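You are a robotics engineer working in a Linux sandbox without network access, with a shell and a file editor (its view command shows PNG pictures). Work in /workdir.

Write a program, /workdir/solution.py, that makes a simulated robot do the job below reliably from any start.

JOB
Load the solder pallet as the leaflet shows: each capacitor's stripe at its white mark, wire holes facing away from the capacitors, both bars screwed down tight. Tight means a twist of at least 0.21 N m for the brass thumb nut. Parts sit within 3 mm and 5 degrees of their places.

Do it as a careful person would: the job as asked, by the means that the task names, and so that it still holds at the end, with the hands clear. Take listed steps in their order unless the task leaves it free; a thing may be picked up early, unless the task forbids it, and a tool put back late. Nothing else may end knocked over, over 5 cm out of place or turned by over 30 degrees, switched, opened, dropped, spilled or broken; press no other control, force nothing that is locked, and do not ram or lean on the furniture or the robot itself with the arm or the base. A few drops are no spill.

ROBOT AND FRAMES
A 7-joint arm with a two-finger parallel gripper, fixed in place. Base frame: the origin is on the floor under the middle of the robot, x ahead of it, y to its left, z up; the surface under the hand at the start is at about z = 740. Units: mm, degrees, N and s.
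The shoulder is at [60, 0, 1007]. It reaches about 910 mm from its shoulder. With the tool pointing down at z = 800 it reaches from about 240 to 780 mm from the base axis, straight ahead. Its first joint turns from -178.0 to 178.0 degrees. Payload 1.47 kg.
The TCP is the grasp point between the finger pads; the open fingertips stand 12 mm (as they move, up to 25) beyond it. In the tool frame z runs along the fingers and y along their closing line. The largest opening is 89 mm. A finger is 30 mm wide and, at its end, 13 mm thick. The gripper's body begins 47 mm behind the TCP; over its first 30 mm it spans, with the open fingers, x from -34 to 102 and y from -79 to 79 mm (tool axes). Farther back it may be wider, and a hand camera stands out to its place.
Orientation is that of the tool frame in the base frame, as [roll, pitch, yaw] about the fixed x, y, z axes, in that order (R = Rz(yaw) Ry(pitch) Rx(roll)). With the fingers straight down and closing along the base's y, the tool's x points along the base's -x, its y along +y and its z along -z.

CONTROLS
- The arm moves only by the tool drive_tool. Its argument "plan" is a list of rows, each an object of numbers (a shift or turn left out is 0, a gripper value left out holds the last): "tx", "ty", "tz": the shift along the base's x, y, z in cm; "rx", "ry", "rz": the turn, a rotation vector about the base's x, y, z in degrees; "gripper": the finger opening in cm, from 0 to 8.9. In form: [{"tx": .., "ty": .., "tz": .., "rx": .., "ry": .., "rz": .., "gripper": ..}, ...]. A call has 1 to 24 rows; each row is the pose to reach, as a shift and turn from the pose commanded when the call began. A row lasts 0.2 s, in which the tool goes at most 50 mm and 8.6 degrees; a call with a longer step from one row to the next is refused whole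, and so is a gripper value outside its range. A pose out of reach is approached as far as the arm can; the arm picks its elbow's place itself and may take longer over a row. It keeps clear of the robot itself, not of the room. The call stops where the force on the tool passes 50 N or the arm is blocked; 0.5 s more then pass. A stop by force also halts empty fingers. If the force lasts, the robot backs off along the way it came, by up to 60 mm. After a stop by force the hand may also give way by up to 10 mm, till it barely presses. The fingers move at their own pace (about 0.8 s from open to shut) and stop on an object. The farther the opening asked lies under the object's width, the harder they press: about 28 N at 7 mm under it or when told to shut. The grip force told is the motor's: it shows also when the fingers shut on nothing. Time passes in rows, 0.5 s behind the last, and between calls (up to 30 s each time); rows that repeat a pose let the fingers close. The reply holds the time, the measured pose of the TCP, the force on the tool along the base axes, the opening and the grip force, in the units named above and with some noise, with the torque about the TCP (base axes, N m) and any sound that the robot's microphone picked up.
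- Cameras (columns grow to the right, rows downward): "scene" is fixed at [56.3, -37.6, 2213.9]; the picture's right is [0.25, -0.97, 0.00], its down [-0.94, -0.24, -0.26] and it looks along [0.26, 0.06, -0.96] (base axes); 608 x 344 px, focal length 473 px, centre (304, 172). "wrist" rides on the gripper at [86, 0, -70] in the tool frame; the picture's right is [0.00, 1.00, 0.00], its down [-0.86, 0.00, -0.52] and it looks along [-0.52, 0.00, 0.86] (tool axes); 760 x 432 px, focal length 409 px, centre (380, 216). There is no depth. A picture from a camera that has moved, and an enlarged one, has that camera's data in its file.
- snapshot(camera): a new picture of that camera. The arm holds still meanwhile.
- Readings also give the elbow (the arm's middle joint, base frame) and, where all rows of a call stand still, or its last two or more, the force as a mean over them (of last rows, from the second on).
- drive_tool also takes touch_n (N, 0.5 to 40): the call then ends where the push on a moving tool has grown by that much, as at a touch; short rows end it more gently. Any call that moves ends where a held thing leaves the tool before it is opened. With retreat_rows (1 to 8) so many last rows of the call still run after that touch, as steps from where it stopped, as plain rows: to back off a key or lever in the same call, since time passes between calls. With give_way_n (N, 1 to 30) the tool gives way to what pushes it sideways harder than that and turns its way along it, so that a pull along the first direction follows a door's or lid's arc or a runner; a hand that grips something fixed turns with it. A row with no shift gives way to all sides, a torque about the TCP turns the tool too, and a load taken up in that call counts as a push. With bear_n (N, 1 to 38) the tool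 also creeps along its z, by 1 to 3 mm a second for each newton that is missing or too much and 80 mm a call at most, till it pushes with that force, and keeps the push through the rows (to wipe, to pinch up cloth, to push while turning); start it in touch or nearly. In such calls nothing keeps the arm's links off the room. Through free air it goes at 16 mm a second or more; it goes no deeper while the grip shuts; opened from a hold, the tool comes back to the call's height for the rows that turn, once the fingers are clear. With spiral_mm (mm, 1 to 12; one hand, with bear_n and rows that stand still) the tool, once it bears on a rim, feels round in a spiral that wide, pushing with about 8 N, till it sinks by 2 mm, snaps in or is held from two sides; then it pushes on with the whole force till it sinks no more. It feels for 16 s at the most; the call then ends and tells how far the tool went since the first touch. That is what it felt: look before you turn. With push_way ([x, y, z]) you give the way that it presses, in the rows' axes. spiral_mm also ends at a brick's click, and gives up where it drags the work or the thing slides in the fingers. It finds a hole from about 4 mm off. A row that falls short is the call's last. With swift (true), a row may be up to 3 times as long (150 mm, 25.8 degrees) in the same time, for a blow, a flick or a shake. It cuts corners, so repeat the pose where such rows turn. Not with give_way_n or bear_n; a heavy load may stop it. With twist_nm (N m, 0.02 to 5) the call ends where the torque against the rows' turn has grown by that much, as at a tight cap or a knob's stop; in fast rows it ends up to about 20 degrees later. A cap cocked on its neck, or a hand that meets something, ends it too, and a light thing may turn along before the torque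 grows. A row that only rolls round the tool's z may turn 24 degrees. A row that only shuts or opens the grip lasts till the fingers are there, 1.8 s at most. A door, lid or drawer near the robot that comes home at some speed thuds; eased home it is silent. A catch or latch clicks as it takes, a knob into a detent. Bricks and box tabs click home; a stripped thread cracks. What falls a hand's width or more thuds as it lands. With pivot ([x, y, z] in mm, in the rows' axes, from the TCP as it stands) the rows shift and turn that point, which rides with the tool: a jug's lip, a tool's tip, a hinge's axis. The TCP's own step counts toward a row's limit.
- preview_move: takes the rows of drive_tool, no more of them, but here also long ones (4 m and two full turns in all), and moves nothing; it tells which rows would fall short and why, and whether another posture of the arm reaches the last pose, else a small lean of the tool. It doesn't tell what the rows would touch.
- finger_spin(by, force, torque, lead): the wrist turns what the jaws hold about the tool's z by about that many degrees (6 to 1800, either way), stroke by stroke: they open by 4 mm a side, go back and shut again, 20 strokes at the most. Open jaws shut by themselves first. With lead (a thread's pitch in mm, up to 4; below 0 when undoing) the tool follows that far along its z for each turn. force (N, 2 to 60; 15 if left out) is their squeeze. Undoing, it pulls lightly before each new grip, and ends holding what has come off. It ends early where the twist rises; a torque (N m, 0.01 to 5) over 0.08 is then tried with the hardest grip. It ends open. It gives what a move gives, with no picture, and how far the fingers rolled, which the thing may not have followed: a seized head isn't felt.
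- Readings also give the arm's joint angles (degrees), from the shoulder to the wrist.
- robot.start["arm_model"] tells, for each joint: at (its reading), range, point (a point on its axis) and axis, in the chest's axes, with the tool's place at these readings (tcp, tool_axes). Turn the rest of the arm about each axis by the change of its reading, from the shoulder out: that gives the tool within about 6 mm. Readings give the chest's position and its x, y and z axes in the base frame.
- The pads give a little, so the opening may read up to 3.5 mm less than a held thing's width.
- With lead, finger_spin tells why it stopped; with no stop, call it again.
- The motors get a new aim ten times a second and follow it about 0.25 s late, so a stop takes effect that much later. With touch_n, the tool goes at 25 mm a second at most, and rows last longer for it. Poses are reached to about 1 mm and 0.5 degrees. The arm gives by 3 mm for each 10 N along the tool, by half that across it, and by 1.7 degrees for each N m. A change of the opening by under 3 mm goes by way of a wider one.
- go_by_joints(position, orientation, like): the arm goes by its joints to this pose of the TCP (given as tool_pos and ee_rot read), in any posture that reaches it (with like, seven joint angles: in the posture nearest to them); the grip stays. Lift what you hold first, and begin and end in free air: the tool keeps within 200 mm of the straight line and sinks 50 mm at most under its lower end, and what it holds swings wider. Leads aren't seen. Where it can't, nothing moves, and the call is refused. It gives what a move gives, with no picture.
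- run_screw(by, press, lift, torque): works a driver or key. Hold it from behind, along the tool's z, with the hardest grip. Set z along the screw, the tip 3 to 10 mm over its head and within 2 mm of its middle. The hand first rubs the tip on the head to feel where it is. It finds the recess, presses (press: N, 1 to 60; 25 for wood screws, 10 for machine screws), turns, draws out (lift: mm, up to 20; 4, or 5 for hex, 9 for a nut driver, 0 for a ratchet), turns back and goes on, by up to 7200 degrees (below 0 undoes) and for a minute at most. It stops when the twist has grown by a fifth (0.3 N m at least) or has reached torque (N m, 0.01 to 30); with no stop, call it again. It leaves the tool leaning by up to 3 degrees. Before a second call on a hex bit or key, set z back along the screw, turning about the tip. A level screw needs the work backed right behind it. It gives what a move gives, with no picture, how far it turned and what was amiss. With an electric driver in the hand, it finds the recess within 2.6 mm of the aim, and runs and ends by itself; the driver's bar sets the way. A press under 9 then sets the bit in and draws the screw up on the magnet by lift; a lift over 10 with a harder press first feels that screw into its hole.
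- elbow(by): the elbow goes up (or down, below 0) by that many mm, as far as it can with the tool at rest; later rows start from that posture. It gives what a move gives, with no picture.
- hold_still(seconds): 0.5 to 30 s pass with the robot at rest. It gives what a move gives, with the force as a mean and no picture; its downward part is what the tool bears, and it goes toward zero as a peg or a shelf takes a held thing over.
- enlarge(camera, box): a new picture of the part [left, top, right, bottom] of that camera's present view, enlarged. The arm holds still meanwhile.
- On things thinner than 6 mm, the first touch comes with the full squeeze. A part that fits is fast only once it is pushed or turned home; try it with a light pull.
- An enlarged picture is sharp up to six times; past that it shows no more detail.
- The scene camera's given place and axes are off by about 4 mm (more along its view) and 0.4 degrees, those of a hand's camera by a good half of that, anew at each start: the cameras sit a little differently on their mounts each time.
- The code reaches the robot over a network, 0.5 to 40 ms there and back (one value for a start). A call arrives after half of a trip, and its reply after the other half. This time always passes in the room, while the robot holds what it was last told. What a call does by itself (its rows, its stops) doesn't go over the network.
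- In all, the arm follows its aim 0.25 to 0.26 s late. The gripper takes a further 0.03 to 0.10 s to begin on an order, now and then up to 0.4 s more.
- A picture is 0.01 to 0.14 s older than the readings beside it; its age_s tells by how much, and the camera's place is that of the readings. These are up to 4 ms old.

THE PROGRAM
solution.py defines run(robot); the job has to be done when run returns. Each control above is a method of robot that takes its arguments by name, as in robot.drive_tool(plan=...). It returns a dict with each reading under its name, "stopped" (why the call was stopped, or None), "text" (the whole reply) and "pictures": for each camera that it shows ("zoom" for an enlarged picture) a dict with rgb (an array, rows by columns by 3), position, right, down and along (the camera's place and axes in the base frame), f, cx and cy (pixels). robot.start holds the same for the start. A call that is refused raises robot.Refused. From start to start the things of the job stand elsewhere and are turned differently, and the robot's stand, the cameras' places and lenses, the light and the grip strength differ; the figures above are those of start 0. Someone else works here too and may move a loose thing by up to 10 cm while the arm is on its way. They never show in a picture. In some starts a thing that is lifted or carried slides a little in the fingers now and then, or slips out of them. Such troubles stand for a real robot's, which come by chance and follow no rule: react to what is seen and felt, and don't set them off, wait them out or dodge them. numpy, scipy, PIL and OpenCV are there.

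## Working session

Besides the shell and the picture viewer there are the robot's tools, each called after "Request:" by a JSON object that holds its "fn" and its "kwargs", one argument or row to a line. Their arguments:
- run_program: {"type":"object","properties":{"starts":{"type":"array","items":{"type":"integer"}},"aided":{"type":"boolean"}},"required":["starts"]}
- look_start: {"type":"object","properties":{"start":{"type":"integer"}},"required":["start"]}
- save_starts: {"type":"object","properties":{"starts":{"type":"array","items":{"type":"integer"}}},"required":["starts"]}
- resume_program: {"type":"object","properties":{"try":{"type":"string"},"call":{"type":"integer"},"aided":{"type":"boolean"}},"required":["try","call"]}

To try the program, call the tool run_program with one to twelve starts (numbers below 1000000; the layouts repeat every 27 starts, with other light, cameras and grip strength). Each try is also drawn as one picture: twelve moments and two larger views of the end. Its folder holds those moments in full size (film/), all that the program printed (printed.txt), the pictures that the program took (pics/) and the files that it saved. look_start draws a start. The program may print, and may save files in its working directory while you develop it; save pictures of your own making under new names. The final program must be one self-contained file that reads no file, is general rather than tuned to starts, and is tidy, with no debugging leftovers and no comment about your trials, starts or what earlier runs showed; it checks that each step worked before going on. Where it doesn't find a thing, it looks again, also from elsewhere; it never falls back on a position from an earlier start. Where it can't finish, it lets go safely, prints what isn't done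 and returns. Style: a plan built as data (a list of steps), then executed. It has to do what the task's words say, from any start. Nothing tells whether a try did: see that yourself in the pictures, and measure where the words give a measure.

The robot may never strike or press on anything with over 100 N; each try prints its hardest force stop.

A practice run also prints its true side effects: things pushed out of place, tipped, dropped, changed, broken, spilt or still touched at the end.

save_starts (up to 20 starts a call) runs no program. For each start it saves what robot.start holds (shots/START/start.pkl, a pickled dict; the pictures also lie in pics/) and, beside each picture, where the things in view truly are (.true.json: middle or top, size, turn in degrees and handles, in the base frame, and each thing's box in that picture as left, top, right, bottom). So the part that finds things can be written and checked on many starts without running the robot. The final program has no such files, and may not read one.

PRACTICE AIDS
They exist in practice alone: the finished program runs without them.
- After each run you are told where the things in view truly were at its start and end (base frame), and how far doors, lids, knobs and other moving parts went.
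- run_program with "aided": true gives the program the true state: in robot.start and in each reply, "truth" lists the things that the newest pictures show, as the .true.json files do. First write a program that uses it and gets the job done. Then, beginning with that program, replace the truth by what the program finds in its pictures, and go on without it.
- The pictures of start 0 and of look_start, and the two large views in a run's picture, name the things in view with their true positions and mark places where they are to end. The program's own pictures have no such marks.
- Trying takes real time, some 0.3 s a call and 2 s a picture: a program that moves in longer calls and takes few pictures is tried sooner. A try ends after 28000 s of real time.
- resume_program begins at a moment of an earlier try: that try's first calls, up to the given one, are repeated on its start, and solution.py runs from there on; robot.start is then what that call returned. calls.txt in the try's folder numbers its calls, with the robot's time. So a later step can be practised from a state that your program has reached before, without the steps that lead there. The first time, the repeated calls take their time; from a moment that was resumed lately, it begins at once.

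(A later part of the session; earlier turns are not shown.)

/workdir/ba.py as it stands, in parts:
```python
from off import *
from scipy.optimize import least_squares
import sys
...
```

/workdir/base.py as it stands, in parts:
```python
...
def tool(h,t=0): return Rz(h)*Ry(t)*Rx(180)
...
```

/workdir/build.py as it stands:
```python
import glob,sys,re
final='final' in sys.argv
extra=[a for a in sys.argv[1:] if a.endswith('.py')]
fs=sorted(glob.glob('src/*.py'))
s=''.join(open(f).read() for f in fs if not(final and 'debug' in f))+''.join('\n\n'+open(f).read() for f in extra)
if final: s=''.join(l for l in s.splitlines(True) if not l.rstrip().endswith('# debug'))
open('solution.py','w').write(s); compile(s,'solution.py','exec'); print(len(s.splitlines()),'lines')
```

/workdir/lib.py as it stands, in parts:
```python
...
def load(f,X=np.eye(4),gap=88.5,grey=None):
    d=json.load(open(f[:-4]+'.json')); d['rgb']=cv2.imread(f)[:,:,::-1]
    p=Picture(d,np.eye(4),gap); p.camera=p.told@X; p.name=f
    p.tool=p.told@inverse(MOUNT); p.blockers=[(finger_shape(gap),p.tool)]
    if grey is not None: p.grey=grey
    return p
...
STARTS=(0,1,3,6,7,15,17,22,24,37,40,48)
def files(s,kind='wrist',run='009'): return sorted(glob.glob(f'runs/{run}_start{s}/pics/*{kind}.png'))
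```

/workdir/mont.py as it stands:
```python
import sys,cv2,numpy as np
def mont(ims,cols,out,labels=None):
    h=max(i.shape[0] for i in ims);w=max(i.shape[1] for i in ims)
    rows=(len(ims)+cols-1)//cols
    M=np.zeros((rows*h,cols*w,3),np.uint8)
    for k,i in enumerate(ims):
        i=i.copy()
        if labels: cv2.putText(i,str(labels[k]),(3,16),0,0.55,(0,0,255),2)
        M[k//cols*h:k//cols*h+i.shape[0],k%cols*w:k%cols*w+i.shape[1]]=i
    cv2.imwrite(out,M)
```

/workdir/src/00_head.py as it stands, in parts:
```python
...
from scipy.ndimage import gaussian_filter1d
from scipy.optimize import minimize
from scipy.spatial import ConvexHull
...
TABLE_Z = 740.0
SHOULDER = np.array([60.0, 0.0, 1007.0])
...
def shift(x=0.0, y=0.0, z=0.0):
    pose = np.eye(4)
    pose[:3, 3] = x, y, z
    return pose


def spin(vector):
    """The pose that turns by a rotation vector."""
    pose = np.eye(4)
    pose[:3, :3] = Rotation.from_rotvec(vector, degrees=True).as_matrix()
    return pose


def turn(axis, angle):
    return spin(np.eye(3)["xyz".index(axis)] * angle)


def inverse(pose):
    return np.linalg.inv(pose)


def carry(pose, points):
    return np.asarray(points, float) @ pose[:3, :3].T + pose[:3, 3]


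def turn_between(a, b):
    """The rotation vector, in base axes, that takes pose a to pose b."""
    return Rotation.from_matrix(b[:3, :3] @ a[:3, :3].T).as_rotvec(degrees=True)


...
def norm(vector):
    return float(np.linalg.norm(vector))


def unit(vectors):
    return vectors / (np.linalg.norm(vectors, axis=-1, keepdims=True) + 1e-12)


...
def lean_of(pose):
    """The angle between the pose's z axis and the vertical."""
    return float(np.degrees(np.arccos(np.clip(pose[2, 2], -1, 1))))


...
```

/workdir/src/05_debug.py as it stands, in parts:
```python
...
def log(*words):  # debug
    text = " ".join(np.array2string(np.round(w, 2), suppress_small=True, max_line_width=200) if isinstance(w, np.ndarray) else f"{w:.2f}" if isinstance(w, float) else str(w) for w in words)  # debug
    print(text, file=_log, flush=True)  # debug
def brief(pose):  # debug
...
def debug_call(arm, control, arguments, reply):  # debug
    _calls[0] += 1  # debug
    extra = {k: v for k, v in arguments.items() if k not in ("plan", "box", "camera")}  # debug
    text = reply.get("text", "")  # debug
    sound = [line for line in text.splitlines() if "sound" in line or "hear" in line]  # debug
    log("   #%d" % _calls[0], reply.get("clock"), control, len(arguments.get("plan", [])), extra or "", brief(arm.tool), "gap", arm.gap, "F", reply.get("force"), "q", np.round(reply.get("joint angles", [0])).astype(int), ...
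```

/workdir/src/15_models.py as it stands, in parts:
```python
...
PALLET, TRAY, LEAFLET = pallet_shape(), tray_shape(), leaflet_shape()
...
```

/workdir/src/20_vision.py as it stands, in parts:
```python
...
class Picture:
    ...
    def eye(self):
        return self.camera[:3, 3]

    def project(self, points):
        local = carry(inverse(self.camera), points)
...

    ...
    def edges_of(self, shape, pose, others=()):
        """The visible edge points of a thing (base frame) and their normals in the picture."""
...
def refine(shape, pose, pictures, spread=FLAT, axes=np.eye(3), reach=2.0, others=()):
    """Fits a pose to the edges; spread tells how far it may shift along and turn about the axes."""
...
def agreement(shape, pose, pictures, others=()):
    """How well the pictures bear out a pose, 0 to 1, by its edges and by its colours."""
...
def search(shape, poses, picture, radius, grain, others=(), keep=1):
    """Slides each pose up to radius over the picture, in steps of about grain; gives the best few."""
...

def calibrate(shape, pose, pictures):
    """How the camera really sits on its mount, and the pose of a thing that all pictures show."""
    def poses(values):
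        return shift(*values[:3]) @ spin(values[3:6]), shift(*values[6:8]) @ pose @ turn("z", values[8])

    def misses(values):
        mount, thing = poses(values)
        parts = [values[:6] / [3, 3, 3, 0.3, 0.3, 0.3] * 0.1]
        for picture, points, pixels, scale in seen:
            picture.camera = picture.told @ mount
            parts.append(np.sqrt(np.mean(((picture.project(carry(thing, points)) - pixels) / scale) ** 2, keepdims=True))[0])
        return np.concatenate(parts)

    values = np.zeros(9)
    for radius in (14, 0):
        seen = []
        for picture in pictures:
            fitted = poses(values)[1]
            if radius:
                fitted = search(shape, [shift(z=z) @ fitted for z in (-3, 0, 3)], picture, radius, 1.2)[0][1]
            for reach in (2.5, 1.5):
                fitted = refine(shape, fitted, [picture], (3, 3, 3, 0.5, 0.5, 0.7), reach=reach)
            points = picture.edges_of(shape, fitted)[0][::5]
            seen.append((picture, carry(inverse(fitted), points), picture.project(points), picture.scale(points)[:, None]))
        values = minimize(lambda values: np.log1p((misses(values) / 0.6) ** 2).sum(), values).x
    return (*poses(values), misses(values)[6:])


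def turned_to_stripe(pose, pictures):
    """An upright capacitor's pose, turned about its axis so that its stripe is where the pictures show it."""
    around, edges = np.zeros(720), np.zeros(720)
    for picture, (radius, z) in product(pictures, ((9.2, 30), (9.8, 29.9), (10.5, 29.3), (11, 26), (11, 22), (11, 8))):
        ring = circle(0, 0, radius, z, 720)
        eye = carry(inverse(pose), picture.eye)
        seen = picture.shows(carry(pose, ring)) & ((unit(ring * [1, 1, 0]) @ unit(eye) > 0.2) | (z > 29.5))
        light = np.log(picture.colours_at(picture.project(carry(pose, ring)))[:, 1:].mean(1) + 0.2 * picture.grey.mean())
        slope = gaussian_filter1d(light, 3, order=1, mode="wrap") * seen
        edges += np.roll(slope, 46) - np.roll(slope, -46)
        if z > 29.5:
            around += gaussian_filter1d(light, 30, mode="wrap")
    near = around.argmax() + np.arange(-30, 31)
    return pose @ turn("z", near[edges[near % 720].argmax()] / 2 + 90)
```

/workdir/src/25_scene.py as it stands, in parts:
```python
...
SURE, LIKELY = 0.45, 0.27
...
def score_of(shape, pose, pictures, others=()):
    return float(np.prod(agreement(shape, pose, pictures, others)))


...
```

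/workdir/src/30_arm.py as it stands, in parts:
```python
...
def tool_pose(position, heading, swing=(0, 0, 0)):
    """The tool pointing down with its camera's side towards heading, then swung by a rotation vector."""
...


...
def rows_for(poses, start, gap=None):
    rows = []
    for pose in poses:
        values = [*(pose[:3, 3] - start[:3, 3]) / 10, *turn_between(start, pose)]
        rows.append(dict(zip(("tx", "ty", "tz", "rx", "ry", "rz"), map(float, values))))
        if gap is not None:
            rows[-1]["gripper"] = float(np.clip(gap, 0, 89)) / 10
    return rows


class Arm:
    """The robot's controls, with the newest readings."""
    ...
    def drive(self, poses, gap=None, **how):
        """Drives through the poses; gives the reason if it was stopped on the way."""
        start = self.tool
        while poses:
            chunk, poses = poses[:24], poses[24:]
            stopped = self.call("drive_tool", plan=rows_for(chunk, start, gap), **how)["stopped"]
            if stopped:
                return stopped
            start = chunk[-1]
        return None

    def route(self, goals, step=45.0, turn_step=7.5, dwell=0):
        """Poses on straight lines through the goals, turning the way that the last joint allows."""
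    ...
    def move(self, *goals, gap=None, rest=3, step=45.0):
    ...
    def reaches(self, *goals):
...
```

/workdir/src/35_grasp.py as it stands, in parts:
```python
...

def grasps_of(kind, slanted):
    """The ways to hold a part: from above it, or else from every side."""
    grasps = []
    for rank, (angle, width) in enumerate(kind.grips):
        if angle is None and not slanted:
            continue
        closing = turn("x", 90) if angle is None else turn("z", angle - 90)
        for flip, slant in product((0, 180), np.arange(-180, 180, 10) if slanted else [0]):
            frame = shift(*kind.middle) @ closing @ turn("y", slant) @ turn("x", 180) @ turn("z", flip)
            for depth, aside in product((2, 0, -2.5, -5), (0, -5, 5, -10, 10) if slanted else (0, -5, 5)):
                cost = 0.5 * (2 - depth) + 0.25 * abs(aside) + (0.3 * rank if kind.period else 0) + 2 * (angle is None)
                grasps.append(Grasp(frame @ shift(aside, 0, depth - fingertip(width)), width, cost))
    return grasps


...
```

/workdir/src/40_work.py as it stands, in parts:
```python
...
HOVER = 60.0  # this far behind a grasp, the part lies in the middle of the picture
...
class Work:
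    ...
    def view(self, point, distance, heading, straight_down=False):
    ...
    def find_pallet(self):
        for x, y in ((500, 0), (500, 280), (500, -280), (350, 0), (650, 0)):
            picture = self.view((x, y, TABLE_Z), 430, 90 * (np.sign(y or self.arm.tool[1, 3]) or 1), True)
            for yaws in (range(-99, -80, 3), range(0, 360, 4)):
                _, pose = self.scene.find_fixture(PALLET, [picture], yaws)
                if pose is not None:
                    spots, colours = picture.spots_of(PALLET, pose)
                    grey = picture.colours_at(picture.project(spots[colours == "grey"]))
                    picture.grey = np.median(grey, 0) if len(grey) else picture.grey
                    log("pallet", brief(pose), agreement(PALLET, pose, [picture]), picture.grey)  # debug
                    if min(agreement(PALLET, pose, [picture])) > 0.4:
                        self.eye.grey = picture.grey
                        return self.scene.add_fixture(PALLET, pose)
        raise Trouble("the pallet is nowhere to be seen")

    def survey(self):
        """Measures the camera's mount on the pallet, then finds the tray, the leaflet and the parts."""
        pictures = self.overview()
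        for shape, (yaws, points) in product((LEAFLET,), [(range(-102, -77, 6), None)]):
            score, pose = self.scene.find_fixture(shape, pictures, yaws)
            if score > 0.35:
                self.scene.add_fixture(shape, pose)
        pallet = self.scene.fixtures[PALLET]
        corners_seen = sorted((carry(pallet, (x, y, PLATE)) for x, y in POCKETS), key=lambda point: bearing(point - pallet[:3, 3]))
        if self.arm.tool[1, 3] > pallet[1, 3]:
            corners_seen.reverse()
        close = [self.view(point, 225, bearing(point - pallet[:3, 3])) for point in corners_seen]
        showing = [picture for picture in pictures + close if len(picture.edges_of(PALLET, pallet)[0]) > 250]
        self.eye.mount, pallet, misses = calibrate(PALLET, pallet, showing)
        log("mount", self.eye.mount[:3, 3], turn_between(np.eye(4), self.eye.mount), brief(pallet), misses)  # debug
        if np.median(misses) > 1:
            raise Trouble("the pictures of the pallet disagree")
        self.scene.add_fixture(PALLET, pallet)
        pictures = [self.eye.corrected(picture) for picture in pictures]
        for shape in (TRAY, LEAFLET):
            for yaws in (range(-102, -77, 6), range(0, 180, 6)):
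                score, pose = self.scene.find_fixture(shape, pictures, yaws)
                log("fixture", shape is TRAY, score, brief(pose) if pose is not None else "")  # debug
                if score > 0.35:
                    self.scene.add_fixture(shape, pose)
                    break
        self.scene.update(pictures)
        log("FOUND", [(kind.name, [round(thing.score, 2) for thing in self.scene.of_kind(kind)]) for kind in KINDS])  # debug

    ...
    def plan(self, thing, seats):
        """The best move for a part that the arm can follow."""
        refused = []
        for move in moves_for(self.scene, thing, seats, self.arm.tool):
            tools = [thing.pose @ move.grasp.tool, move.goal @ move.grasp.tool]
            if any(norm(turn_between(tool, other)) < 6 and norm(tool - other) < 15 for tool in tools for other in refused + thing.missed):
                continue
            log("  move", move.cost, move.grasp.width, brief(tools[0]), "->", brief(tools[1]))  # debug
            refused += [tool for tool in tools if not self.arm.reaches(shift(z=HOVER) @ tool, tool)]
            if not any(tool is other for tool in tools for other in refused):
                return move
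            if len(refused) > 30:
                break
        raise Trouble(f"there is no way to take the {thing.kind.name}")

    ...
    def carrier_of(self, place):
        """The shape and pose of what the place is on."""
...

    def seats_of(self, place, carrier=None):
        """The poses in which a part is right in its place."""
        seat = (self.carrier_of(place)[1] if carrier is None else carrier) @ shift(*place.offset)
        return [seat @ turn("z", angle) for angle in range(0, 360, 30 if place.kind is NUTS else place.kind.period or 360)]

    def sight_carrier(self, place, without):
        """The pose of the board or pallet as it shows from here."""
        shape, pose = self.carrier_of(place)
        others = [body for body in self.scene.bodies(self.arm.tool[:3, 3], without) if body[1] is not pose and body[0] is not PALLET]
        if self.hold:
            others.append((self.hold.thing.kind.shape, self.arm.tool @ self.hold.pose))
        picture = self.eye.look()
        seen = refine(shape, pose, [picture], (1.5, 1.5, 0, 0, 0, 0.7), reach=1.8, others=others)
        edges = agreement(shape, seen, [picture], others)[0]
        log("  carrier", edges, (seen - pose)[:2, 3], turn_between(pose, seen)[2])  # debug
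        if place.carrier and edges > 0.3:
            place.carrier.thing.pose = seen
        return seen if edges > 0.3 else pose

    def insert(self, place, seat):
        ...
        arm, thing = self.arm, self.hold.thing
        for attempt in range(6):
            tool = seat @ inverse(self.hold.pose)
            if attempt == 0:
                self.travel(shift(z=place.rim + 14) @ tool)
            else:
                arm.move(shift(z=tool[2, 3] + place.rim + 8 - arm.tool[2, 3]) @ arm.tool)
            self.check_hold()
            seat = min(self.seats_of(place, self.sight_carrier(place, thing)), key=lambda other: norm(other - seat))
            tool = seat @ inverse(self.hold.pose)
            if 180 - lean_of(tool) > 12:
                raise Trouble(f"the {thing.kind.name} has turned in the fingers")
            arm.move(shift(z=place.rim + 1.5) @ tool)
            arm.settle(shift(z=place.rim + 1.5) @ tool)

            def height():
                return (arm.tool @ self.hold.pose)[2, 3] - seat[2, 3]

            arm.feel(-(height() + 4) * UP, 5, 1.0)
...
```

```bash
                log("TROUBLE", trouble)  # debug
                mishaps, thing.failures = mishaps + 1, thing.failures + 1
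                self.recover(thing.middle, mishaps % 3 == 0)
                thing = None
        raise Trouble(f"no {place.kind.name} could be put there")

    def tighten(self, place):
        """Turns a thumb nut down till it is tight, and sees that it stands on its bar."""
        thing, arm = self.filled[place], self.arm
        tool = tool_pose(thing.pose[:3, 3] + (7 + fingertip(27.4)) * UP, azimuth(thing.pose))
        self.take(thing, Grasp(inverse(thing.pose) @ tool, 27.4, 0), lift=False)
        self.hold = None
        for _ in range(6):
            reply = arm.call("finger_spin", by=1080, force=15, torque=TIGHTENING_NM, lead=THREAD_PITCH)
            if "torque asked for" in (reply["stopped"] or ""):
                break
        else:
            raise Trouble("the thumb nut does not come tight")
        arm.move(shift(z=HOVER) @ arm.tool, step=20)
        thing.pose = shift(z=-THREAD_START) @ thing.pose
        self.examine(thing)

    def withdraw(self):
        if self.holds():
            self.put_aside()
        self.hold = None
        self.travel(tool_pose((380, 0, TABLE_Z + 260), 0), 89)
E
cat > src/50_plan.py <<'E'


# ---------------------------------------------------------------- the plan

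Step = namedtuple("Step", "words action arguments")


def make_plan():
    """The steps in the leaflet's order."""
    names = ("far left", "far right", "near left", "near right")
    boards = [Place(f"the {name} pocket", BOARDS, None, (x, y, PLATE), 3.7) for name, (x, y) in zip(names, POCKETS)]
    relays = (BLUE_RELAYS, BLUE_RELAYS, BLACK_RELAYS, BLACK_RELAYS)
    parts = [Place(f"its seat on the {name} board", kind, board, (*seat, BOARD), rim)
             for kinds, seat, rim in ((relays, RELAY_SEAT, 6.9), ([CAPACITORS] * 4, CAPACITOR_SEAT, 6.6), ([TERMINALS] * 4, TERMINAL_SEAT, 6.0))
             for name, kind, board in zip(names, kinds, boards)]
    rows = list(zip(("left", "right"), POST_ROWS))
    bars = [Place(f"the {side} posts", BARS, None, (x, 0, POST), STUD - POST) for side, x in rows]
    nuts = [Place(f"the {side} stud", NUTS, None, (x, 0, POST + BAR + THREAD_START), STUD - POST - BAR - THREAD_START) for side, x in rows]

    def filling(place):
        return Step(f"put a {place.kind.name} on {place.name}", Work.fill, (place,))

    return [Step("find the pallet", Work.find_pallet, ()),
            Step("find the parts", Work.survey, ()),
            *map(filling, boards + parts + bars),
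            *(step for nut in nuts for step in (filling(nut), Step(f"screw down the nut on {nut.name}", Work.tighten, (nut,)))),
            Step("take the hand away", Work.withdraw, ())]


def run(robot):
    work, steps = Work(robot), make_plan()
    try:
        while steps:
            log("STEP", steps[0].words, "cpu", _time.process_time())  # debug
            steps[0].action(work, *steps[0].arguments)
            steps.pop(0)
    except Trouble as trouble:
        print(f"Stopped: {trouble}.")
        print("Not done: " + "; ".join(step.words for step in steps[:4]) + ".")
        try:
            work.withdraw()
        except Trouble as trouble:
            print(f"The hand is not clear: {trouble}.")
E
python - <<'E'
s=open('/workdir/src/40_work.py').read()
s=s.replace("def take(self, thing, grasp):","def take(self, thing, grasp, lift=True):").replace("        self.arm.move(shift(z=8) @ self.arm.tool, rest=1, step=8)","        if lift:\n            self.arm.move(shift(z=8) @ self.arm.tool, rest=1, step=8)")
open('/workdir/src/40_work.py','w').write(s)
s=open('/workdir/src/25_scene.py').read()
s=s.replace("        self.seated = False\n        self.failures = 0\n","        self.seated, self.studied = False, False\n        self.failures, self.missed = 0, []  # the tool poses at which the fingers met something\n")
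open('/workdir/src/25_scene.py','w').write(s)
s=open('/workdir/src/35_grasp.py').read()
s=s.replace("def in_reach(tools):","def in_reach(tools, leeway=0):").replace("< 634)","< 634 + leeway)").replace("> 195)","> 195 - leeway)")
open('/workdir/src/35_grasp.py','w').write(s)
s=open('/workdir/src/15_models.py').read()
s=s.replace('''Kind = namedtuple("Kind", "name shape count colour blob period rests grips middle")''','''Kind = namedtuple("Kind", "name shape count colour blob period rests grips middle")''')
open('/workdir/src/15_models.py','w').write(s)
s=open('/workdir/src/40_work.py').read()
s=s.replace("self.filled[place.carrier]","self.filled[place.carrier.key]").replace("self.filled[place]","self.filled[place.key]")
s=s.replace('''# A place for a part: on which place's part it lies (None: on the pallet), where, and how high its rim is.
Place = namedtuple("Place", "name kind carrier offset rim")
Hold = namedtuple("Hold", "thing pose width")  # the part's pose in the tool's frame

''','''Hold = namedtuple("Hold", "thing pose width")  # the part's pose in the tool's frame


class Place:
    """Where a part belongs: at an offset on the board in another place, or on the pallet; rim is its depth."""

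    def __init__(self, name, kind, carrier, offset, rim):
        self.name, self.kind, self.carrier, self.offset, self.rim = name, kind, carrier, offset, rim
        self.thing = None

''')
s=s.replace("self.filled[place.carrier.key]","place.carrier.thing").replace("self.filled[place.key]","place.thing").replace("        self.filled = {}\n","")
open('/workdir/src/40_work.py','w').write(s)
E
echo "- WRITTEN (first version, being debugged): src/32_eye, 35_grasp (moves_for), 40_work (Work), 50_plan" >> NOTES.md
cat > t6.py <<'E'
from lib import *
import pickle,lib
for s in STARTS:
    p=load(files(s)[1]); t=time.time(); sc=Scene()
    a,pose=sc.find_fixture(PALLET,[p],range(-99,-80,3))
    spots,colours=p.spots_of(PALLET,pose); p.grey=np.median(p.colours_at(p.project(spots[colours=='grey'])),0)
    print(s,round(a,2),brief(pose),np.round(agreement(PALLET,pose,[p]),2),np.round(agreement(PALLET,pose@turn('z',180),[p]),2),p.grey.round(),round(time.time()-t,1))
E
export OMP_NUM_THREADS=1 OPENBLAS_NUM_THREADS=1; python t6.py; python build.py
```

```text
0 0.51 (479.7 16.5 740.0 | -90.1 lean 0.0) [0.74 1.  ] [0.62 0.6 ] [110. 104.  90.] 3.0
1 0.76 (527.8 -33.2 740.0 | -89.7 lean 0.0) [0.76 1.  ] [0.64 0.6 ] [117. 114. 104.] 2.8
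3 0.49 (473.7 73.3 740.0 | -90.0 lean 0.0) [0.73 1.  ] [0.6 0.6] [92. 89. 76.] 2.8
6 0.12 (426.8 102.5 740.0 | -89.8 lean 0.0) [0.51 0.58] [0.45 0.5 ] [202. 195. 183.] 2.8
7 0.54 (425.8 -78.3 740.0 | -90.3 lean 0.0) [0.68 1.  ] [0.56 0.6 ] [98. 96. 83.] 2.8
15 0.61 (525.8 119.0 740.0 | -89.9 lean 0.0) [0.72 1.  ] [0.56 0.56] [123. 120. 105.] 2.8
17 0.82 (376.5 -32.2 740.0 | -89.9 lean 0.0) [0.83 1.  ] [0.66 0.56] [98. 95. 89.] 2.9
22 0.66 (526.0 -28.5 740.0 | -89.8 lean 0.0) [0.82 1.  ] [0.68 0.6 ] [117. 113. 100.] 2.8
24 0.3 (483.5 72.8 740.0 | -89.9 lean 0.0) [0.77 1.  ] [0.64 0.6 ] [87. 79. 65.] 2.7
37 0.11 (432.5 -16.2 740.0 | -87.2 lean 0.0) [0.38 0.53] [0.36 0.51] [126. 119. 104.] 2.7
40 0.44 (474.3 -79.4 740.0 | -89.8 lean 0.0) [0.77 1.  ] [0.64 0.6 ] [149. 140. 120.] 2.7
48 0.63 (479.2 -31.8 740.0 | -90.0 lean 0.0) [0.76 1.  ] [0.62 0.6 ] [98. 92. 84.] 2.7
1634 lines
```

```bash
cd /workdir; python - <<'E'
from lib import *
import pickle
g=pickle.load(open('col.pkl','rb'))[1]
mont([cv2.imread(files(s)[1]) for s in (6,37)],2,'view/a.png')
for s in STARTS:
    im=load(files(s)[1]).rgb[:290].reshape(-1,3); print(s,np.round(g[s]),np.median(im,0).round(),np.percentile(im.mean(1),[20,35,50]).round())
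E
```

```text
0 [108. 103.  89.] [112. 124. 124.] [ 77. 100. 119.]
1 [112. 108. 100.] [119. 128. 121.] [ 79. 105. 124.]
3 [91. 88. 75.] [ 97. 110. 111.] [ 63.  85. 105.]
6 [196. 190. 177.] [207. 212. 204.] [147. 186. 209.]
7 [97. 95. 82.] [103. 106.  94.] [ 78.  91. 102.]
15 [111. 109.  95.] [123. 122. 106.] [ 79. 107. 117.]
17 [95. 92. 85.] [110. 127. 139.] [ 79.  95. 125.]
22 [113. 109.  96.] [121. 134. 129.] [ 78. 105. 130.]
24 [83. 75. 62.] [88. 81. 67.] [56. 73. 79.]
37 [114. 106.  90.] [130. 144. 144.] [ 86. 116. 139.]
40 [149. 141. 120.] [150. 146. 127.] [108. 131. 142.]
48 [91. 85. 78.] [108. 117. 125.] [ 70.  92. 118.]
```

View /workdir/view/a.png

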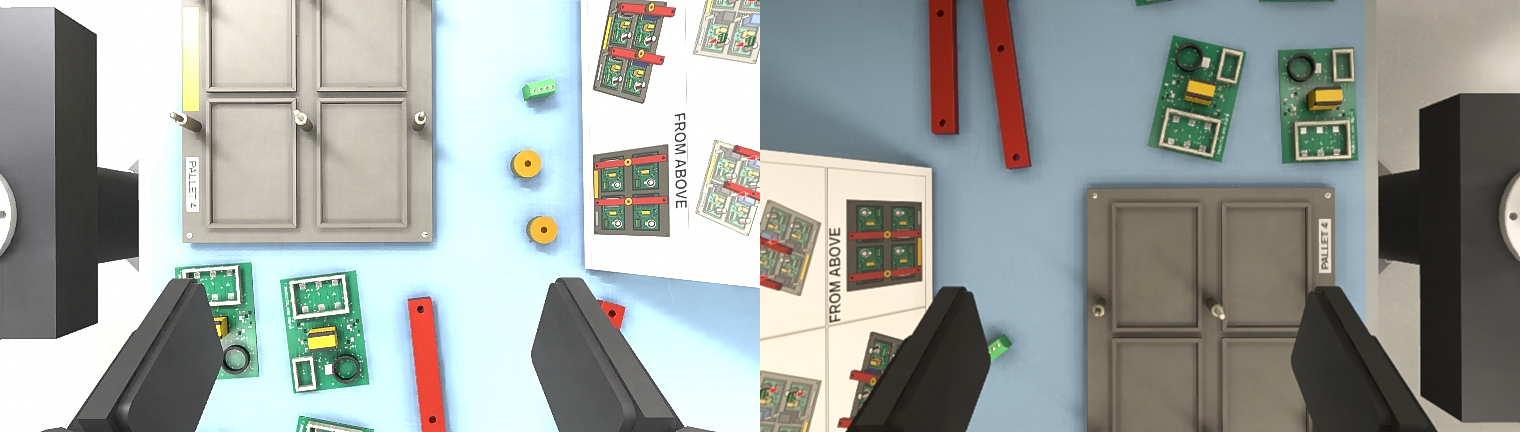

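```bash
cd /workdir; python - <<'E'
s=open('/workdir/src/40_work.py').read()
s=s.replace('''        for x, y in ((500, 0), (500, 280), (500, -280), (350, 0), (650, 0)):
            picture = self.view((x, y, TABLE_Z), 430, 90 * (np.sign(y or self.arm.tool[1, 3]) or 1), True)
''','''        for x, y, heading in ((440, 0, 0), (480, 150, 90), (480, -150, -90), (480, -400, -90), (600, 0, 0), (480, 400, 90)):
            picture = self.view((x, y, TABLE_Z), 480, heading, True)
            picture.grey = np.percentile(picture.rgb.mean(2), 35) * np.array([1.07, 1.02, 0.91])
''').replace("if min(agreement(PALLET, pose, [picture])) > 0.4:","if score_of(PALLET, pose, [picture]) > SURE:")
open('/workdir/src/40_work.py','w').write(s)
E
python build.py
cat > rl.py <<'E'
# rl.py RUN [start..]: summary of the logs of a run
import sys,glob,re
run=sys.argv[1]
for d in sorted(glob.glob(f'runs/{run}_start*'),key=lambda d:int(d.split('start')[1])):
    s=d.split('start')[1]
    if len(sys.argv)>2 and s not in sys.argv[2:]: continue
    try: L=open(d+'/log.txt').read().splitlines()
    except Exception: print(s,'no log'); continue
    steps=[l for l in L if l.startswith('STEP')]; calls=[l for l in L if l.startswith('   #')]
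    ins=[int(l.split()[1]) for l in L if l.startswith('  insert')]
    print(f'== {s}: steps {len(steps)} last "{steps[-1][5:]}" calls {len(calls)} retries {sum(i>0 for i in ins)} slid {sum("SLID" in l for l in L)} study {sum(l.startswith("  study") for l in L)}')
    n=0;st=''
    for i,l in enumerate(L):
        if l.startswith('   #'): n=l.split()[0]
        if l.startswith('STEP'): st=l[5:].split(' cpu')[0].replace('put a ','').replace('its seat on the ','')
        if l.startswith('TROUBLE') or 'SLID' in l: print('    ',i+1,n,st,'|',l[:150].strip())
E
```

```text
1635 lines
```

Request:
{"fn": "run_program", "kwargs": {
  "starts": [0]
}}

```text
start 0: the program ran to its end; ended at 1103 s after 703 calls; force stops 0; side effects: none; picture: runs/014_start0/film.png
truly, at the start (base frame, mm): small circuit board middle [371.0, -371.0, 753.0], turned -74.0 degrees; small circuit board middle [401.0, -216.0, 753.0], turned -98.0 degrees; small circuit board middle [497.0, -423.0, 753.0], turned -99.0 degrees; small circuit board middle [511.0, -223.0, 753.0], turned 86.0 degrees; blue power relay middle [669.0, 437.0, 755.0], turned 100.0 degrees; blue power relay middle [405.0, 469.0, 755.0], turned -66.0 degrees; black power relay middle [319.0, 387.0, 755.0], turned -26.0 degrees; black power relay middle [451.0, 306.0, 767.0], turned 33.0 degrees; capacitor middle [597.0, 303.0, 767.0], turned -70.0 degrees; capacitor middle [577.0, 220.0, 767.0], turned -147.0 degrees; capacitor middle [518.0, 290.0, 767.0], turned 82.0 degrees; capacitor middle [368.0, 243.0, 767.0], turned -49.0 degrees; terminal block middle [478.0, 471.0, 750.0], turned -164.0 degrees; terminal block middle [642.0, -7.0, 750.0], turned 77.0 degrees; terminal block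 middle [660.0, 41.0, 750.0], turned -140.0 degrees; terminal block middle [544.0, 473.0, 750.0], turned -173.0 degrees
truly, at the end (base frame, mm): small circuit board middle [371.0, -371.0, 753.0], turned -74.0 degrees; small circuit board middle [401.0, -216.0, 753.0], turned -98.0 degrees; small circuit board middle [497.0, -423.0, 753.0], turned -99.0 degrees; small circuit board middle [533.0, 89.0, 764.0], turned -90.0 degrees; blue power relay middle [669.0, 437.0, 755.0], turned 100.0 degrees; blue power relay middle [405.0, 469.0, 755.0], turned -66.0 degrees; black power relay middle [319.0, 387.0, 755.0], turned -26.0 degrees; black power relay middle [451.0, 306.0, 767.0], turned 33.0 degrees; capacitor middle [597.0, 303.0, 767.0], turned -70.0 degrees; capacitor middle [577.0, 220.0, 767.0], turned -147.0 degrees; capacitor middle [518.0, 290.0, 767.0], turned 82.0 degrees; capacitor middle [368.0, 243.0, 767.0], turned -49.0 degrees; terminal block middle [478.0, 471.0, 750.0], turned -164.0 degrees; terminal block middle [642.0, -7.0, 750.0], turned 77.0 degrees; terminal block middle [660.0, 41.0, 750.0], turned -140.0 degrees; terminal block middle [544.0, 473.0, 750.0], turned -173.0 degrees
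Stopped: no board could be put there.
Not done: put a board on the far left pocket; put a board on the far right pocket; put a board on the near left pocket; put a board on the near right pocket.
```

```bash
cd /workdir; grep -v '^   #\|blob' runs/014_start0/log.txt | sed 's/  */ /g' | head -42 | cut -c1-220
```

```text
STEP find the pallet cpu 0.52
pallet (481.6 21.1 740.0 | -90.0 lean 0.0) (0.7261380568779411, 1.0) [98.15 93.42 80.64]
STEP find the parts cpu 3.56
mount [5.44 3.08 1.43] [-0.01 -0.5 1. ] (477.9 19.9 740.0 | -91.1 lean 0.0) [1.19 0.35 0.31 0.42 0.28 0.25 0.3 0.21]
fixture True 0.69 (509.4 306.9 740.0 | -91.4 lean 0.0)
fixture False 0.62 (748.4 49.3 740.0 | -92.1 lean 0.0)
FOUND [('board', [0.85, 0.65, 0.66, 0.67]), ('bar', [0.64, 0.36]), ('orange relay', [0.47]), ('blue relay', [0.69, 0.81]), ('thumb nut', [0.62, 0.79]), ('terminal block', [0.48, 0.51, 0.67, 0.68]), ('black relay', [0.53,
STEP put a board on the far left pocket cpu 31.89
 move 0.18 26.20 (511.7 -220.0 776.1 | -95.6 lean 0.0) -> (535.1 84.6 787.1 | 88.9 lean 0.0)
 move 0.77 26.20 (511.7 -220.0 776.1 | 84.4 lean 0.0) -> (535.1 84.6 787.1 | -91.1 lean 0.0)
 move 1.60 18 (511.7 -220.0 776.3 | 174.4 lean 0.0) -> (535.1 84.6 787.3 | -1.1 lean 0.0)
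 examine board 0.89 (512.5 -221.2 740.0 | 84.3 lean 0.0) free 0.01 (512.5 -221.2 739.9 | 84.3 lean 0.2)
 sits the far left pocket [ -22.74 -308.82 -11. ] [ 0. -0. 175.43]
 move 0.47 26.20 (512.8 -218.2 776.1 | -95.7 lean 0.0) -> (535.1 84.6 787.1 | 88.9 lean 0.0)
 move 0.47 26.20 (512.8 -218.2 776.1 | 84.3 lean 0.0) -> (535.1 84.6 787.1 | -91.1 lean 0.0)
 move 1.30 18 (512.8 -218.2 776.3 | 174.3 lean 0.0) -> (535.1 84.6 787.3 | -1.1 lean 0.0)
 move 2.24 18 (512.8 -218.2 776.3 | -5.7 lean 0.0) -> (535.1 84.6 787.3 | 178.9 lean 0.0)
 move 4.47 26.20 (512.8 -218.2 776.1 | -95.7 lean 0.0) -> (513.0 -250.0 776.1 | -180.0 lean 0.0)
 in hand 0.28 [ 0.13 0.56 -0. ] [-0. 0. 0.54]
 hold 0.41 0.57 0.78 [0.44 0.07 0.42] [-0. -0.02 0. ]
 SLID
 move 0.00 26.20 (511.8 -250.2 776.1 | -180.0 lean 0.0) -> (535.1 84.6 787.1 | 88.9 lean 0.0)
 move 0.77 18 (511.8 -250.2 776.3 | 90.0 lean 0.0) -> (535.1 84.6 787.3 | -1.1 lean 0.0)
 move 0.94 26.20 (511.8 -250.2 776.1 | 0.0 lean 0.0) -> (535.1 84.6 787.1 | -91.1 lean 0.0)
 move 1.77 18 (511.8 -250.2 776.3 | -90.0 lean 0.0) -> (535.1 84.6 787.3 | 178.9 lean 0.0)
 move 4.00 26.20 (511.8 -250.2 776.1 | -180.0 lean 0.0) -> (513.0 -250.0 776.1 | -180.0 lean 0.0)
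 examine board 0.81 (508.4 -248.9 740.0 | -1.0 lean 0.0) free 0.02 (508.6 -248.9 739.5 | -1.0 lean 0.0)
 sits the far left pocket [ -26.8 -336.55 -11. ] [ 0. 0. 90.17]
 move 0.00 26.20 (511.4 -249.0 776.1 | 179.0 lean 0.0) -> (535.1 84.6 787.1 | 88.9 lean 0.0)
 move 0.77 18 (511.4 -249.0 776.3 | 89.0 lean 0.0) -> (535.1 84.6 787.3 | -1.1 lean 0.0)
 move 0.94 26.20 (511.4 -249.0 776.1 | -1.0 lean 0.0) -> (535.1 84.6 787.1 | -91.1 lean 0.0)
 in hand 0.50 [-1.02 -0.86 0. ] [ 0. -0. -0.13]
 hold 0.53 0.55 0.39 [-0.34 -0.12 0.13] [ 0. -0.04 0. ]
 carrier 0.56 [-0.21 1.21] 0.06
 insert 0 height 0.00 [-0.33 0.21] [ 0. -0. 0.07]
 examine board 0.88 (532.0 89.3 751.0 | -91.3 lean 0.0) free 0.01 (531.9 89.2 751.0 | -91.3 lean 0.1)
 sits the far left pocket [-3.24 1.62 -0. ] [-0. 0. -0.18]
 move 0.00 26.20 (531.9 86.3 787.1 | -91.3 lean 0.0) -> (535.1 84.6 787.1 | -91.1 lean 0.0)
 examine board 0.86 (532.1 89.3 751.0 | -91.3 lean 0.0) free 0.01 (532.1 89.4 750.8 | -91.3 lean 0.2)
 sits the far left pocket [-3.11 1.67 -0. ] [-0. 0. -0.18]
 move 0.00 26.20 (532.0 86.3 787.1 | -91.3 lean 0.0) -> (535.1 84.6 787.1 | -91.1 lean 0.0)
 in hand 0.63 [-0.28 0.54 -0. ] [ 0. -0. 0.17]
```

```bash
cd /workdir; grep -n "preview" runs/014_start0/log.txt | head -5 | cut -c1-200; sed -n '1,22p' runs/014_start0/log.txt | sed 's/  */ /g; s/drive_tool//; s/F \[[^]]*\]//' | grep -v snapshot | cut -c1-150; cat > x4.py <<'E'
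def run(robot):
    a=Arm(robot)
    a.move(tool_pose([380,-120,900],-45))
    for h in (-95.6,84.4,88.9,-91.1,179):
      for p in ([511.7,-220,776],[535,84.6,787]):
        T=tool_pose(p,h); poses=a.route([shift(z=60)@T,T],200,40)
        r=robot.preview_move(plan=rows_for(poses,a.tool)); log(h,p,len(poses),r['text'][:300])
E
python build.py x4.py
```

```text
60:   #25 None preview_move 2  (405.8 -72.9 871.9 | -129.2 lean 0.1) gap 88.50 F None q [0]   
61:   #26 None preview_move 7  (405.8 -72.9 871.9 | -129.2 lean 0.1) gap 88.50 F None q [0]   
63:   #27 None preview_move 7  (405.8 -72.9 871.9 | -129.2 lean 0.1) gap 88.50 F None q [0]   
64:   #28 None preview_move 3  (405.8 -72.9 871.9 | -129.2 lean 0.1) gap 88.50 F None q [0]   
66:   #29 None preview_move 3  (405.8 -72.9 871.9 | -129.2 lean 0.1) gap 88.50 F None q [0]   
STEP find the pallet cpu 0.52
 #1 5.50  24 (408.1 -16.1 1110.9 | -23.9 lean 27.3) gap 88.50  q [ -4 -47 0 142 2 58 17] 
 #2 7.20  6 (403.1 -0.3 1116.4 | -0.1 lean 31.0) gap 88.50  q [ 2 -51 -2 145 -2 56 2] 
pallet (481.6 21.1 740.0 | -90.0 lean 0.0) (0.7261380568779411, 1.0) [98.15 93.42 80.64]
STEP find the parts cpu 3.56
 #4 14.50  19 (531.3 -362.1 1057.0 | -90.0 lean 31.3) gap 88.50  q [-27 10 -2 97 -31 61 74] 
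 #6 17.10  10 (531.0 -152.1 1056.5 | -90.0 lean 31.3) gap 88.50  q [-13 -1 8 109 -33 73 96] 
 #8 19.70  10 (531.5 57.8 1055.9 | -90.0 lean 31.3) gap 88.50  q [ 2 6 21 98 -31 89 117] 
 #10 25.10  24 (532.7 -5.5 1055.7 | 60.8 lean 21.6) gap 88.50  q [-14 1 4 103 21 81 -78] 
 #11 27.00  7 (532.1 -15.5 1055.9 | 90.2 lean 31.1) gap 88.50  q [ -18 3 1 102 30 85 -112] 
 #13 29.70  10 (531.4 195.7 1056.4 | 90.0 lean 31.5) gap 88.50  q [ -4 0 14 108 33 69 -92] 
 #15 32.30  10 (531.1 402.8 1054.1 | 89.9 lean 31.2) gap 88.50  q [ 8 16 28 93 22 56 -65] 
 #17 36.90  14 (409.5 115.9 873.5 | 128.9 lean 0.1) gap 88.50  q [ -2 -12 20 146 6 46 -115] 
 #19 40.70  16 (556.1 113.1 875.6 | 51.0 lean 0.3) gap 88.50  q [ -3 14 17 116 -5 51 -34] 
1644 lines
```

Request:
{"fn": "run_program", "kwargs": {
  "starts": [0]
}}

```text
start 0: the program ran to its end; ended at 5 s after 11 calls; force stops 0; side effects: none; picture: runs/015_start0/film.png
truly, at the start (base frame, mm): small circuit board middle [371.0, -371.0, 753.0], turned -74.0 degrees; small circuit board middle [401.0, -216.0, 753.0], turned -98.0 degrees; small circuit board middle [497.0, -423.0, 753.0], turned -99.0 degrees; small circuit board middle [511.0, -223.0, 753.0], turned 86.0 degrees; blue power relay middle [669.0, 437.0, 755.0], turned 100.0 degrees; blue power relay middle [405.0, 469.0, 755.0], turned -66.0 degrees; black power relay middle [319.0, 387.0, 755.0], turned -26.0 degrees; black power relay middle [451.0, 306.0, 767.0], turned 33.0 degrees; capacitor middle [597.0, 303.0, 767.0], turned -70.0 degrees; capacitor middle [577.0, 220.0, 767.0], turned -147.0 degrees; capacitor middle [518.0, 290.0, 767.0], turned 82.0 degrees; capacitor middle [368.0, 243.0, 767.0], turned -49.0 degrees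; terminal block middle [478.0, 471.0, 750.0], turned -164.0 degrees; terminal block middle [642.0, -7.0, 750.0], turned 77.0 degrees; terminal block middle [660.0, 41.0, 750.0], turned -140.0 degrees; terminal block middle [544.0, 473.0, 750.0], turned -173.0 degrees
truly, at the end (base frame, mm): small circuit board middle [371.0, -371.0, 753.0], turned -74.0 degrees; small circuit board middle [401.0, -216.0, 753.0], turned -98.0 degrees; small circuit board middle [497.0, -423.0, 753.0], turned -99.0 degrees; small circuit board middle [511.0, -223.0, 753.0], turned 86.0 degrees; blue power relay middle [669.0, 437.0, 755.0], turned 100.0 degrees; blue power relay middle [405.0, 469.0, 755.0], turned -66.0 degrees; black power relay middle [319.0, 387.0, 755.0], turned -26.0 degrees; black power relay middle [451.0, 306.0, 767.0], turned 33.0 degrees; capacitor middle [597.0, 303.0, 767.0], turned -70.0 degrees; capacitor middle [577.0, 220.0, 767.0], turned -147.0 degrees; capacitor middle [518.0, 290.0, 767.0], turned 82.0 degrees; capacitor middle [368.0, 243.0, 767.0], turned -49.0 degrees; terminal block middle [478.0, 471.0, 750.0], turned -164.0 degrees; terminal block middle [642.0, -7.0, 750.0], turned 77.0 degrees; terminal block middle [660.0, 41.0, 750.0], turned -140.0 degrees; terminal block middle [544.0, 473.0, 750.0], turned -173.0 degrees
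```

```bash
cd /workdir; cat runs/015_start0/log.txt | cut -c1-330
```

```text
   #1 5.00 drive_tool 22  (380.3 -120.0 900.8 | -45.3 lean 0.2) gap 88.50 F [0.2, -1.0, 0.6] q [-23 -20   3 148   1  52  24]   
-95.60 [511.7, -220, 776] 3 every row is in reach
-95.60 [535, 84.6, 787] 3 every row is in reach
84.40 [511.7, -220, 776] 5 every row is in reach
84.40 [535, 84.6, 787] 5 every row is in reach
88.90 [511.7, -220, 776] 5 every row is in reach
88.90 [535, 84.6, 787] 5 every row is in reach
-91.10 [511.7, -220, 776] 3 every row is in reach
-91.10 [535, 84.6, 787] 3 every row is in reach
179 [511.7, -220, 776] 5 every row is in reach
179 [535, 84.6, 787] 7 every row is in reach
```

```bash
cd /workdir; python - <<'E'
s=open('src/20_vision.py').read()
i=s.index('def calibrate'); j=s.index('def turned_to_stripe')
s=s[:i]+'''def calibrate(shape, pose, pictures):
    """How the camera really sits on its mount, the pose of a thing that all pictures show, and each one's miss."""
    def poses(values):
        return shift(*values[:3]) @ spin(values[3:6]), shift(*values[6:8]) @ pose @ turn("z", values[8])

    def misses(values):
        mount, thing = poses(values)
        for picture in pictures:
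            picture.camera = picture.told @ mount
        return [((picture.project(carry(thing, points)) - pixels) / scale).ravel() / np.sqrt(len(points))
                for picture, (points, pixels, scale) in zip(pictures, seen)]

    def residuals(values):
        return np.concatenate([values[:6] / [3, 3, 3, 0.25, 0.25, 0.25], *(miss / doubt for miss, doubt in zip(misses(values), doubts))])

    values = np.zeros(9)
    for radius in (14, 0):
        seen, doubts = [], np.ones(len(pictures))
        for picture in pictures:
            fitted = poses(values)[1]
            if radius:
                fitted = search(shape, [shift(z=z) @ fitted for z in (-3, 0, 3)], picture, radius, 1.2)[0][1]
            for reach in (2.5, 1.5):
                fitted = refine(shape, fitted, [picture], (3, 3, 3, 0.5, 0.5, 0.7), reach=reach)
            points = picture.edges_of(shape, fitted)[0][::5]
            seen.append((carry(inverse(fitted), points), picture.project(points), picture.scale(points)[:, None]))
        for _ in range(4):
            values = least_squares(residuals, values).x
            doubts = np.hypot(0.2, 0.6 * np.array([norm(miss) for miss in misses(values)]))
    return *poses(values), [norm(miss) for miss in misses(values)]


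'''+s[j:]
open('src/20_vision.py','w').write(s)
s=open('src/00_head.py').read().replace('import minimize','import least_squares'); open('src/00_head.py','w').write(s)
s=open('src/30_arm.py').read()
s=s.replace('''    rows = []
    for pose in poses:
        values = [*(pose[:3, 3] - start[:3, 3]) / 10, *turn_between(start, pose)]
''','''    rows, turned = [], np.zeros(3)
    for pose in poses:
        short = turn_between(start, pose)
        turned = min(short, short - 360 * unit(short), key=lambda vector: norm(vector - turned))
        values = [*(pose[:3, 3] - start[:3, 3]) / 10, *turned]
''')
open('src/30_arm.py','w').write(s)
s=open('src/05_debug.py').read().replace('if control in ("finger_spin", "go_by_joints")','if control in ("finger_spin", "go_by_joints", "preview_move")'); open('src/05_debug.py','w').write(s)
E
cat > t7.py <<'E'
from lib import *
ps=[load(f,grey=np.array([98,93,80.])) for f in files(0,'wrist','014')[1:12]]
T=shift(481.6,21.1,740)@turn('z',-90)
for name,qs in (('all',ps),('no first',ps[1:])):
    qs=[q for q in qs if len(q.edges_of(PALLET,T)[0])>250]
    for q in qs: q.camera=q.told
    X,T2,e=calibrate(PALLET,T,qs); print(name,X[:3,3].round(2),turn_between(np.eye(4),X).round(2),brief(T2),np.round(e,2),[len(q.edges_of(PALLET,T2)[0]) for q in qs])
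E
python t7.py
```

```text
all [1.94 2.78 1.41] [-0.05 -0.02 -0.01] (478.0 19.3 740.0 | -90.1 lean 0.0) [0.34 0.57 0.23 0.24 0.23 0.18 0.27 0.23 0.24] [1833, 814, 1631, 1793, 767, 1221, 1171, 1122, 1160]
no first [1.94 2.94 1.24] [-0.02 -0.01  0.01] (478.0 19.4 740.0 | -90.1 lean 0.0) [0.51 0.34 0.18 0.2  0.15 0.23 0.25 0.19] [813, 1629, 1791, 767, 1221, 1169, 1122, 1160]
```

```bash
cd /workdir; python - <<'E'
s=open('src/40_work.py').read()
i=s.index('        for shape, (yaws, points) in product'); j=s.index('        pallet = self.scene.fixtures[PALLET]\n        corners_seen')
s=s[:i]+s[j:]
s=s.replace('''        if place.carrier and edges > 0.3:
            place.carrier.thing.pose = seen
        return seen if edges > 0.3 else pose
''','''        if edges > 0.3 and place.carrier:
            place.carrier.thing.pose = seen
        elif edges > 0.3:
            self.scene.fixtures[PALLET] = seen
''').replace('''"""The pose of the board or pallet as it shows from here."""''','''"""Measures the board or pallet anew from here, so that the camera's errors cancel."""''')
s=s.replace('''            seat = min(self.seats_of(place, self.sight_carrier(place, thing)), key=lambda other: norm(other - seat))
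''','''            self.sight_carrier(place, thing)
            seat = min(self.seats_of(place), key=lambda other: norm(other - seat))
''').replace("def seats_of(self, place, carrier=None):","def seats_of(self, place):").replace("(self.carrier_of(place)[1] if carrier is None else carrier) @","self.carrier_of(place)[1] @")
s=s.replace("refused += [tool for tool in tools if not self.arm.reaches(shift(z=HOVER) @ tool, tool)]","refused += [tool for tool in tools if not is_plain(tool) and not self.arm.reaches(shift(z=HOVER) @ tool, tool)]")
open('src/40_work.py','w').write(s)
s=open('src/35_grasp.py').read()
s=s.replace('''def grasps_of''','''def is_plain(tool):
    """Whether the tool points straight down, well within the arm's reach."""
    return lean_of(tool) > 175 and 260 < norm((tool[:3, 3] - SHOULDER)[:2]) < 680


def grasps_of''')
open('src/35_grasp.py','w').write(s)
E
python build.py
```

```text
1644 lines
```

Request:
{"fn": "run_program", "kwargs": {
  "starts": [0]
}}

```text
start 0: the program ran to its end; ended at 1186 s after 757 calls; force stops 0; side effects: none; picture: runs/016_start0/film.png
truly, at the start (base frame, mm): small circuit board middle [371.0, -371.0, 753.0], turned -74.0 degrees; small circuit board middle [401.0, -216.0, 753.0], turned -98.0 degrees; small circuit board middle [497.0, -423.0, 753.0], turned -99.0 degrees; small circuit board middle [511.0, -223.0, 753.0], turned 86.0 degrees; blue power relay middle [669.0, 437.0, 755.0], turned 100.0 degrees; blue power relay middle [405.0, 469.0, 755.0], turned -66.0 degrees; black power relay middle [319.0, 387.0, 755.0], turned -26.0 degrees; black power relay middle [451.0, 306.0, 767.0], turned 33.0 degrees; capacitor middle [597.0, 303.0, 767.0], turned -70.0 degrees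; capacitor middle [577.0, 220.0, 767.0], turned -147.0 degrees; capacitor middle [518.0, 290.0, 767.0], turned 82.0 degrees; capacitor middle [368.0, 243.0, 767.0], turned -49.0 degrees; terminal block middle [478.0, 471.0, 750.0], turned -164.0 degrees; terminal block middle [642.0, -7.0, 750.0], turned 77.0 degrees; terminal block middle [660.0, 41.0, 750.0], turned -140.0 degrees; terminal block middle [544.0, 473.0, 750.0], turned -173.0 degrees
truly, at the end (base frame, mm): small circuit board middle [422.0, 89.0, 764.0], turned -90.0 degrees; small circuit board middle [534.0, -48.0, 764.0], turned -90.0 degrees; small circuit board middle [421.0, -49.0, 764.0], turned -91.0 degrees; black power relay middle [421.0, -11.0, 768.0], turned 89.0 degrees; black power relay middle [422.0, 128.0, 769.0], turned -88.0 degrees; capacitor middle [597.0, 303.0, 767.0], turned -70.0 degrees; capacitor middle [577.0, 220.0, 767.0], turned -147.0 degrees; capacitor middle [518.0, 290.0, 767.0], turned 82.0 degrees; capacitor middle [444.0, -435.0, 755.0], turned -148.0 degrees; terminal block middle [478.0, 471.0, 750.0], turned -164.0 degrees; terminal block middle [642.0, -7.0, 750.0], turned 77.0 degrees; terminal block middle [660.0, 41.0, 750.0], turned -140.0 degrees; terminal block middle [544.0, 473.0, 750.0], turned -173.0 degrees; hold-down bar middle [663.0, -279.0, 746.0], turned -7.0 degrees; hold-down bar middle [591.0, -314.0, 746.0], turned -4.0 degrees; brass thumb nut middle [315.0, 119.0, 749.0], turned 12.0 degrees
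Stopped: the arm did not get there: None.
Not done: put a capacitor on its seat on the far left board; put a capacitor on its seat on the far right board; put a capacitor on its seat on the near left board; put a capacitor on its seat on the near right board.
```

```bash
cd /workdir; python rl.py 016
```

```text
== 0: steps 11 last "put a capacitor on its seat on the far left board cpu 106.36" calls 757 retries 29 slid 30 study 4
     77 #34 board on the far left pocket | SLID
     95 #45 board on the far left pocket | SLID
     157 #84 board on the near left pocket | SLID
     235 #136 blue relay on far left board | SLID
     284 #169 blue relay on far left board | SLID
     292 #174 blue relay on far left board | TROUBLE the blue relay does not go into its place
     296 #176 blue relay on far left board | SLID
     327 #200 blue relay on far left board | SLID
     347 #213 blue relay on far left board | SLID
     381 #235 blue relay on far right board | SLID
     427 #266 black relay on near left board | SLID
     460 #289 black relay on near left board | SLID
     504 #322 black relay on near left board | SLID
     525 #336 black relay on near left board | SLID
     603 #396 black relay on near left board | TROUBLE the black relay does not go into its place
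     607 #398 black relay on near left board | SLID
     640 #425 black relay on near left board | TROUBLE there is no clear way for the hand
     644 #427 black relay on near left board | SLID
     669 #445 black relay on near left board | SLID
     748 #506 black relay on near left board | TROUBLE the black relay does not go into its place
     752 #508 black relay on near left board | SLID
     791 #540 black relay on near left board | SLID
     835 #571 black relay on near right board | SLID
     851 #583 black relay on near right board | SLID
     862 #590 black relay on near right board | SLID
     873 #597 black relay on near right board | SLID
     876 #598 black relay on near right board | TROUBLE the black relay has turned in the fingers
     880 #600 black relay on near right board | SLID
     906 #619 black relay on near right board | SLID
     950 #652 black relay on near right board | SLID
     971 #666 black relay on near right board | SLID
     1020 #699 capacitor on far left board | SLID
     1034 #709 capacitor on far left board | SLID
     1048 #719 capacitor on far left board | SLID
     1085 #747 capacitor on far left board | TROUBLE the capacitor does not go into its place
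     1089 #749 capacitor on far left board | SLID
```

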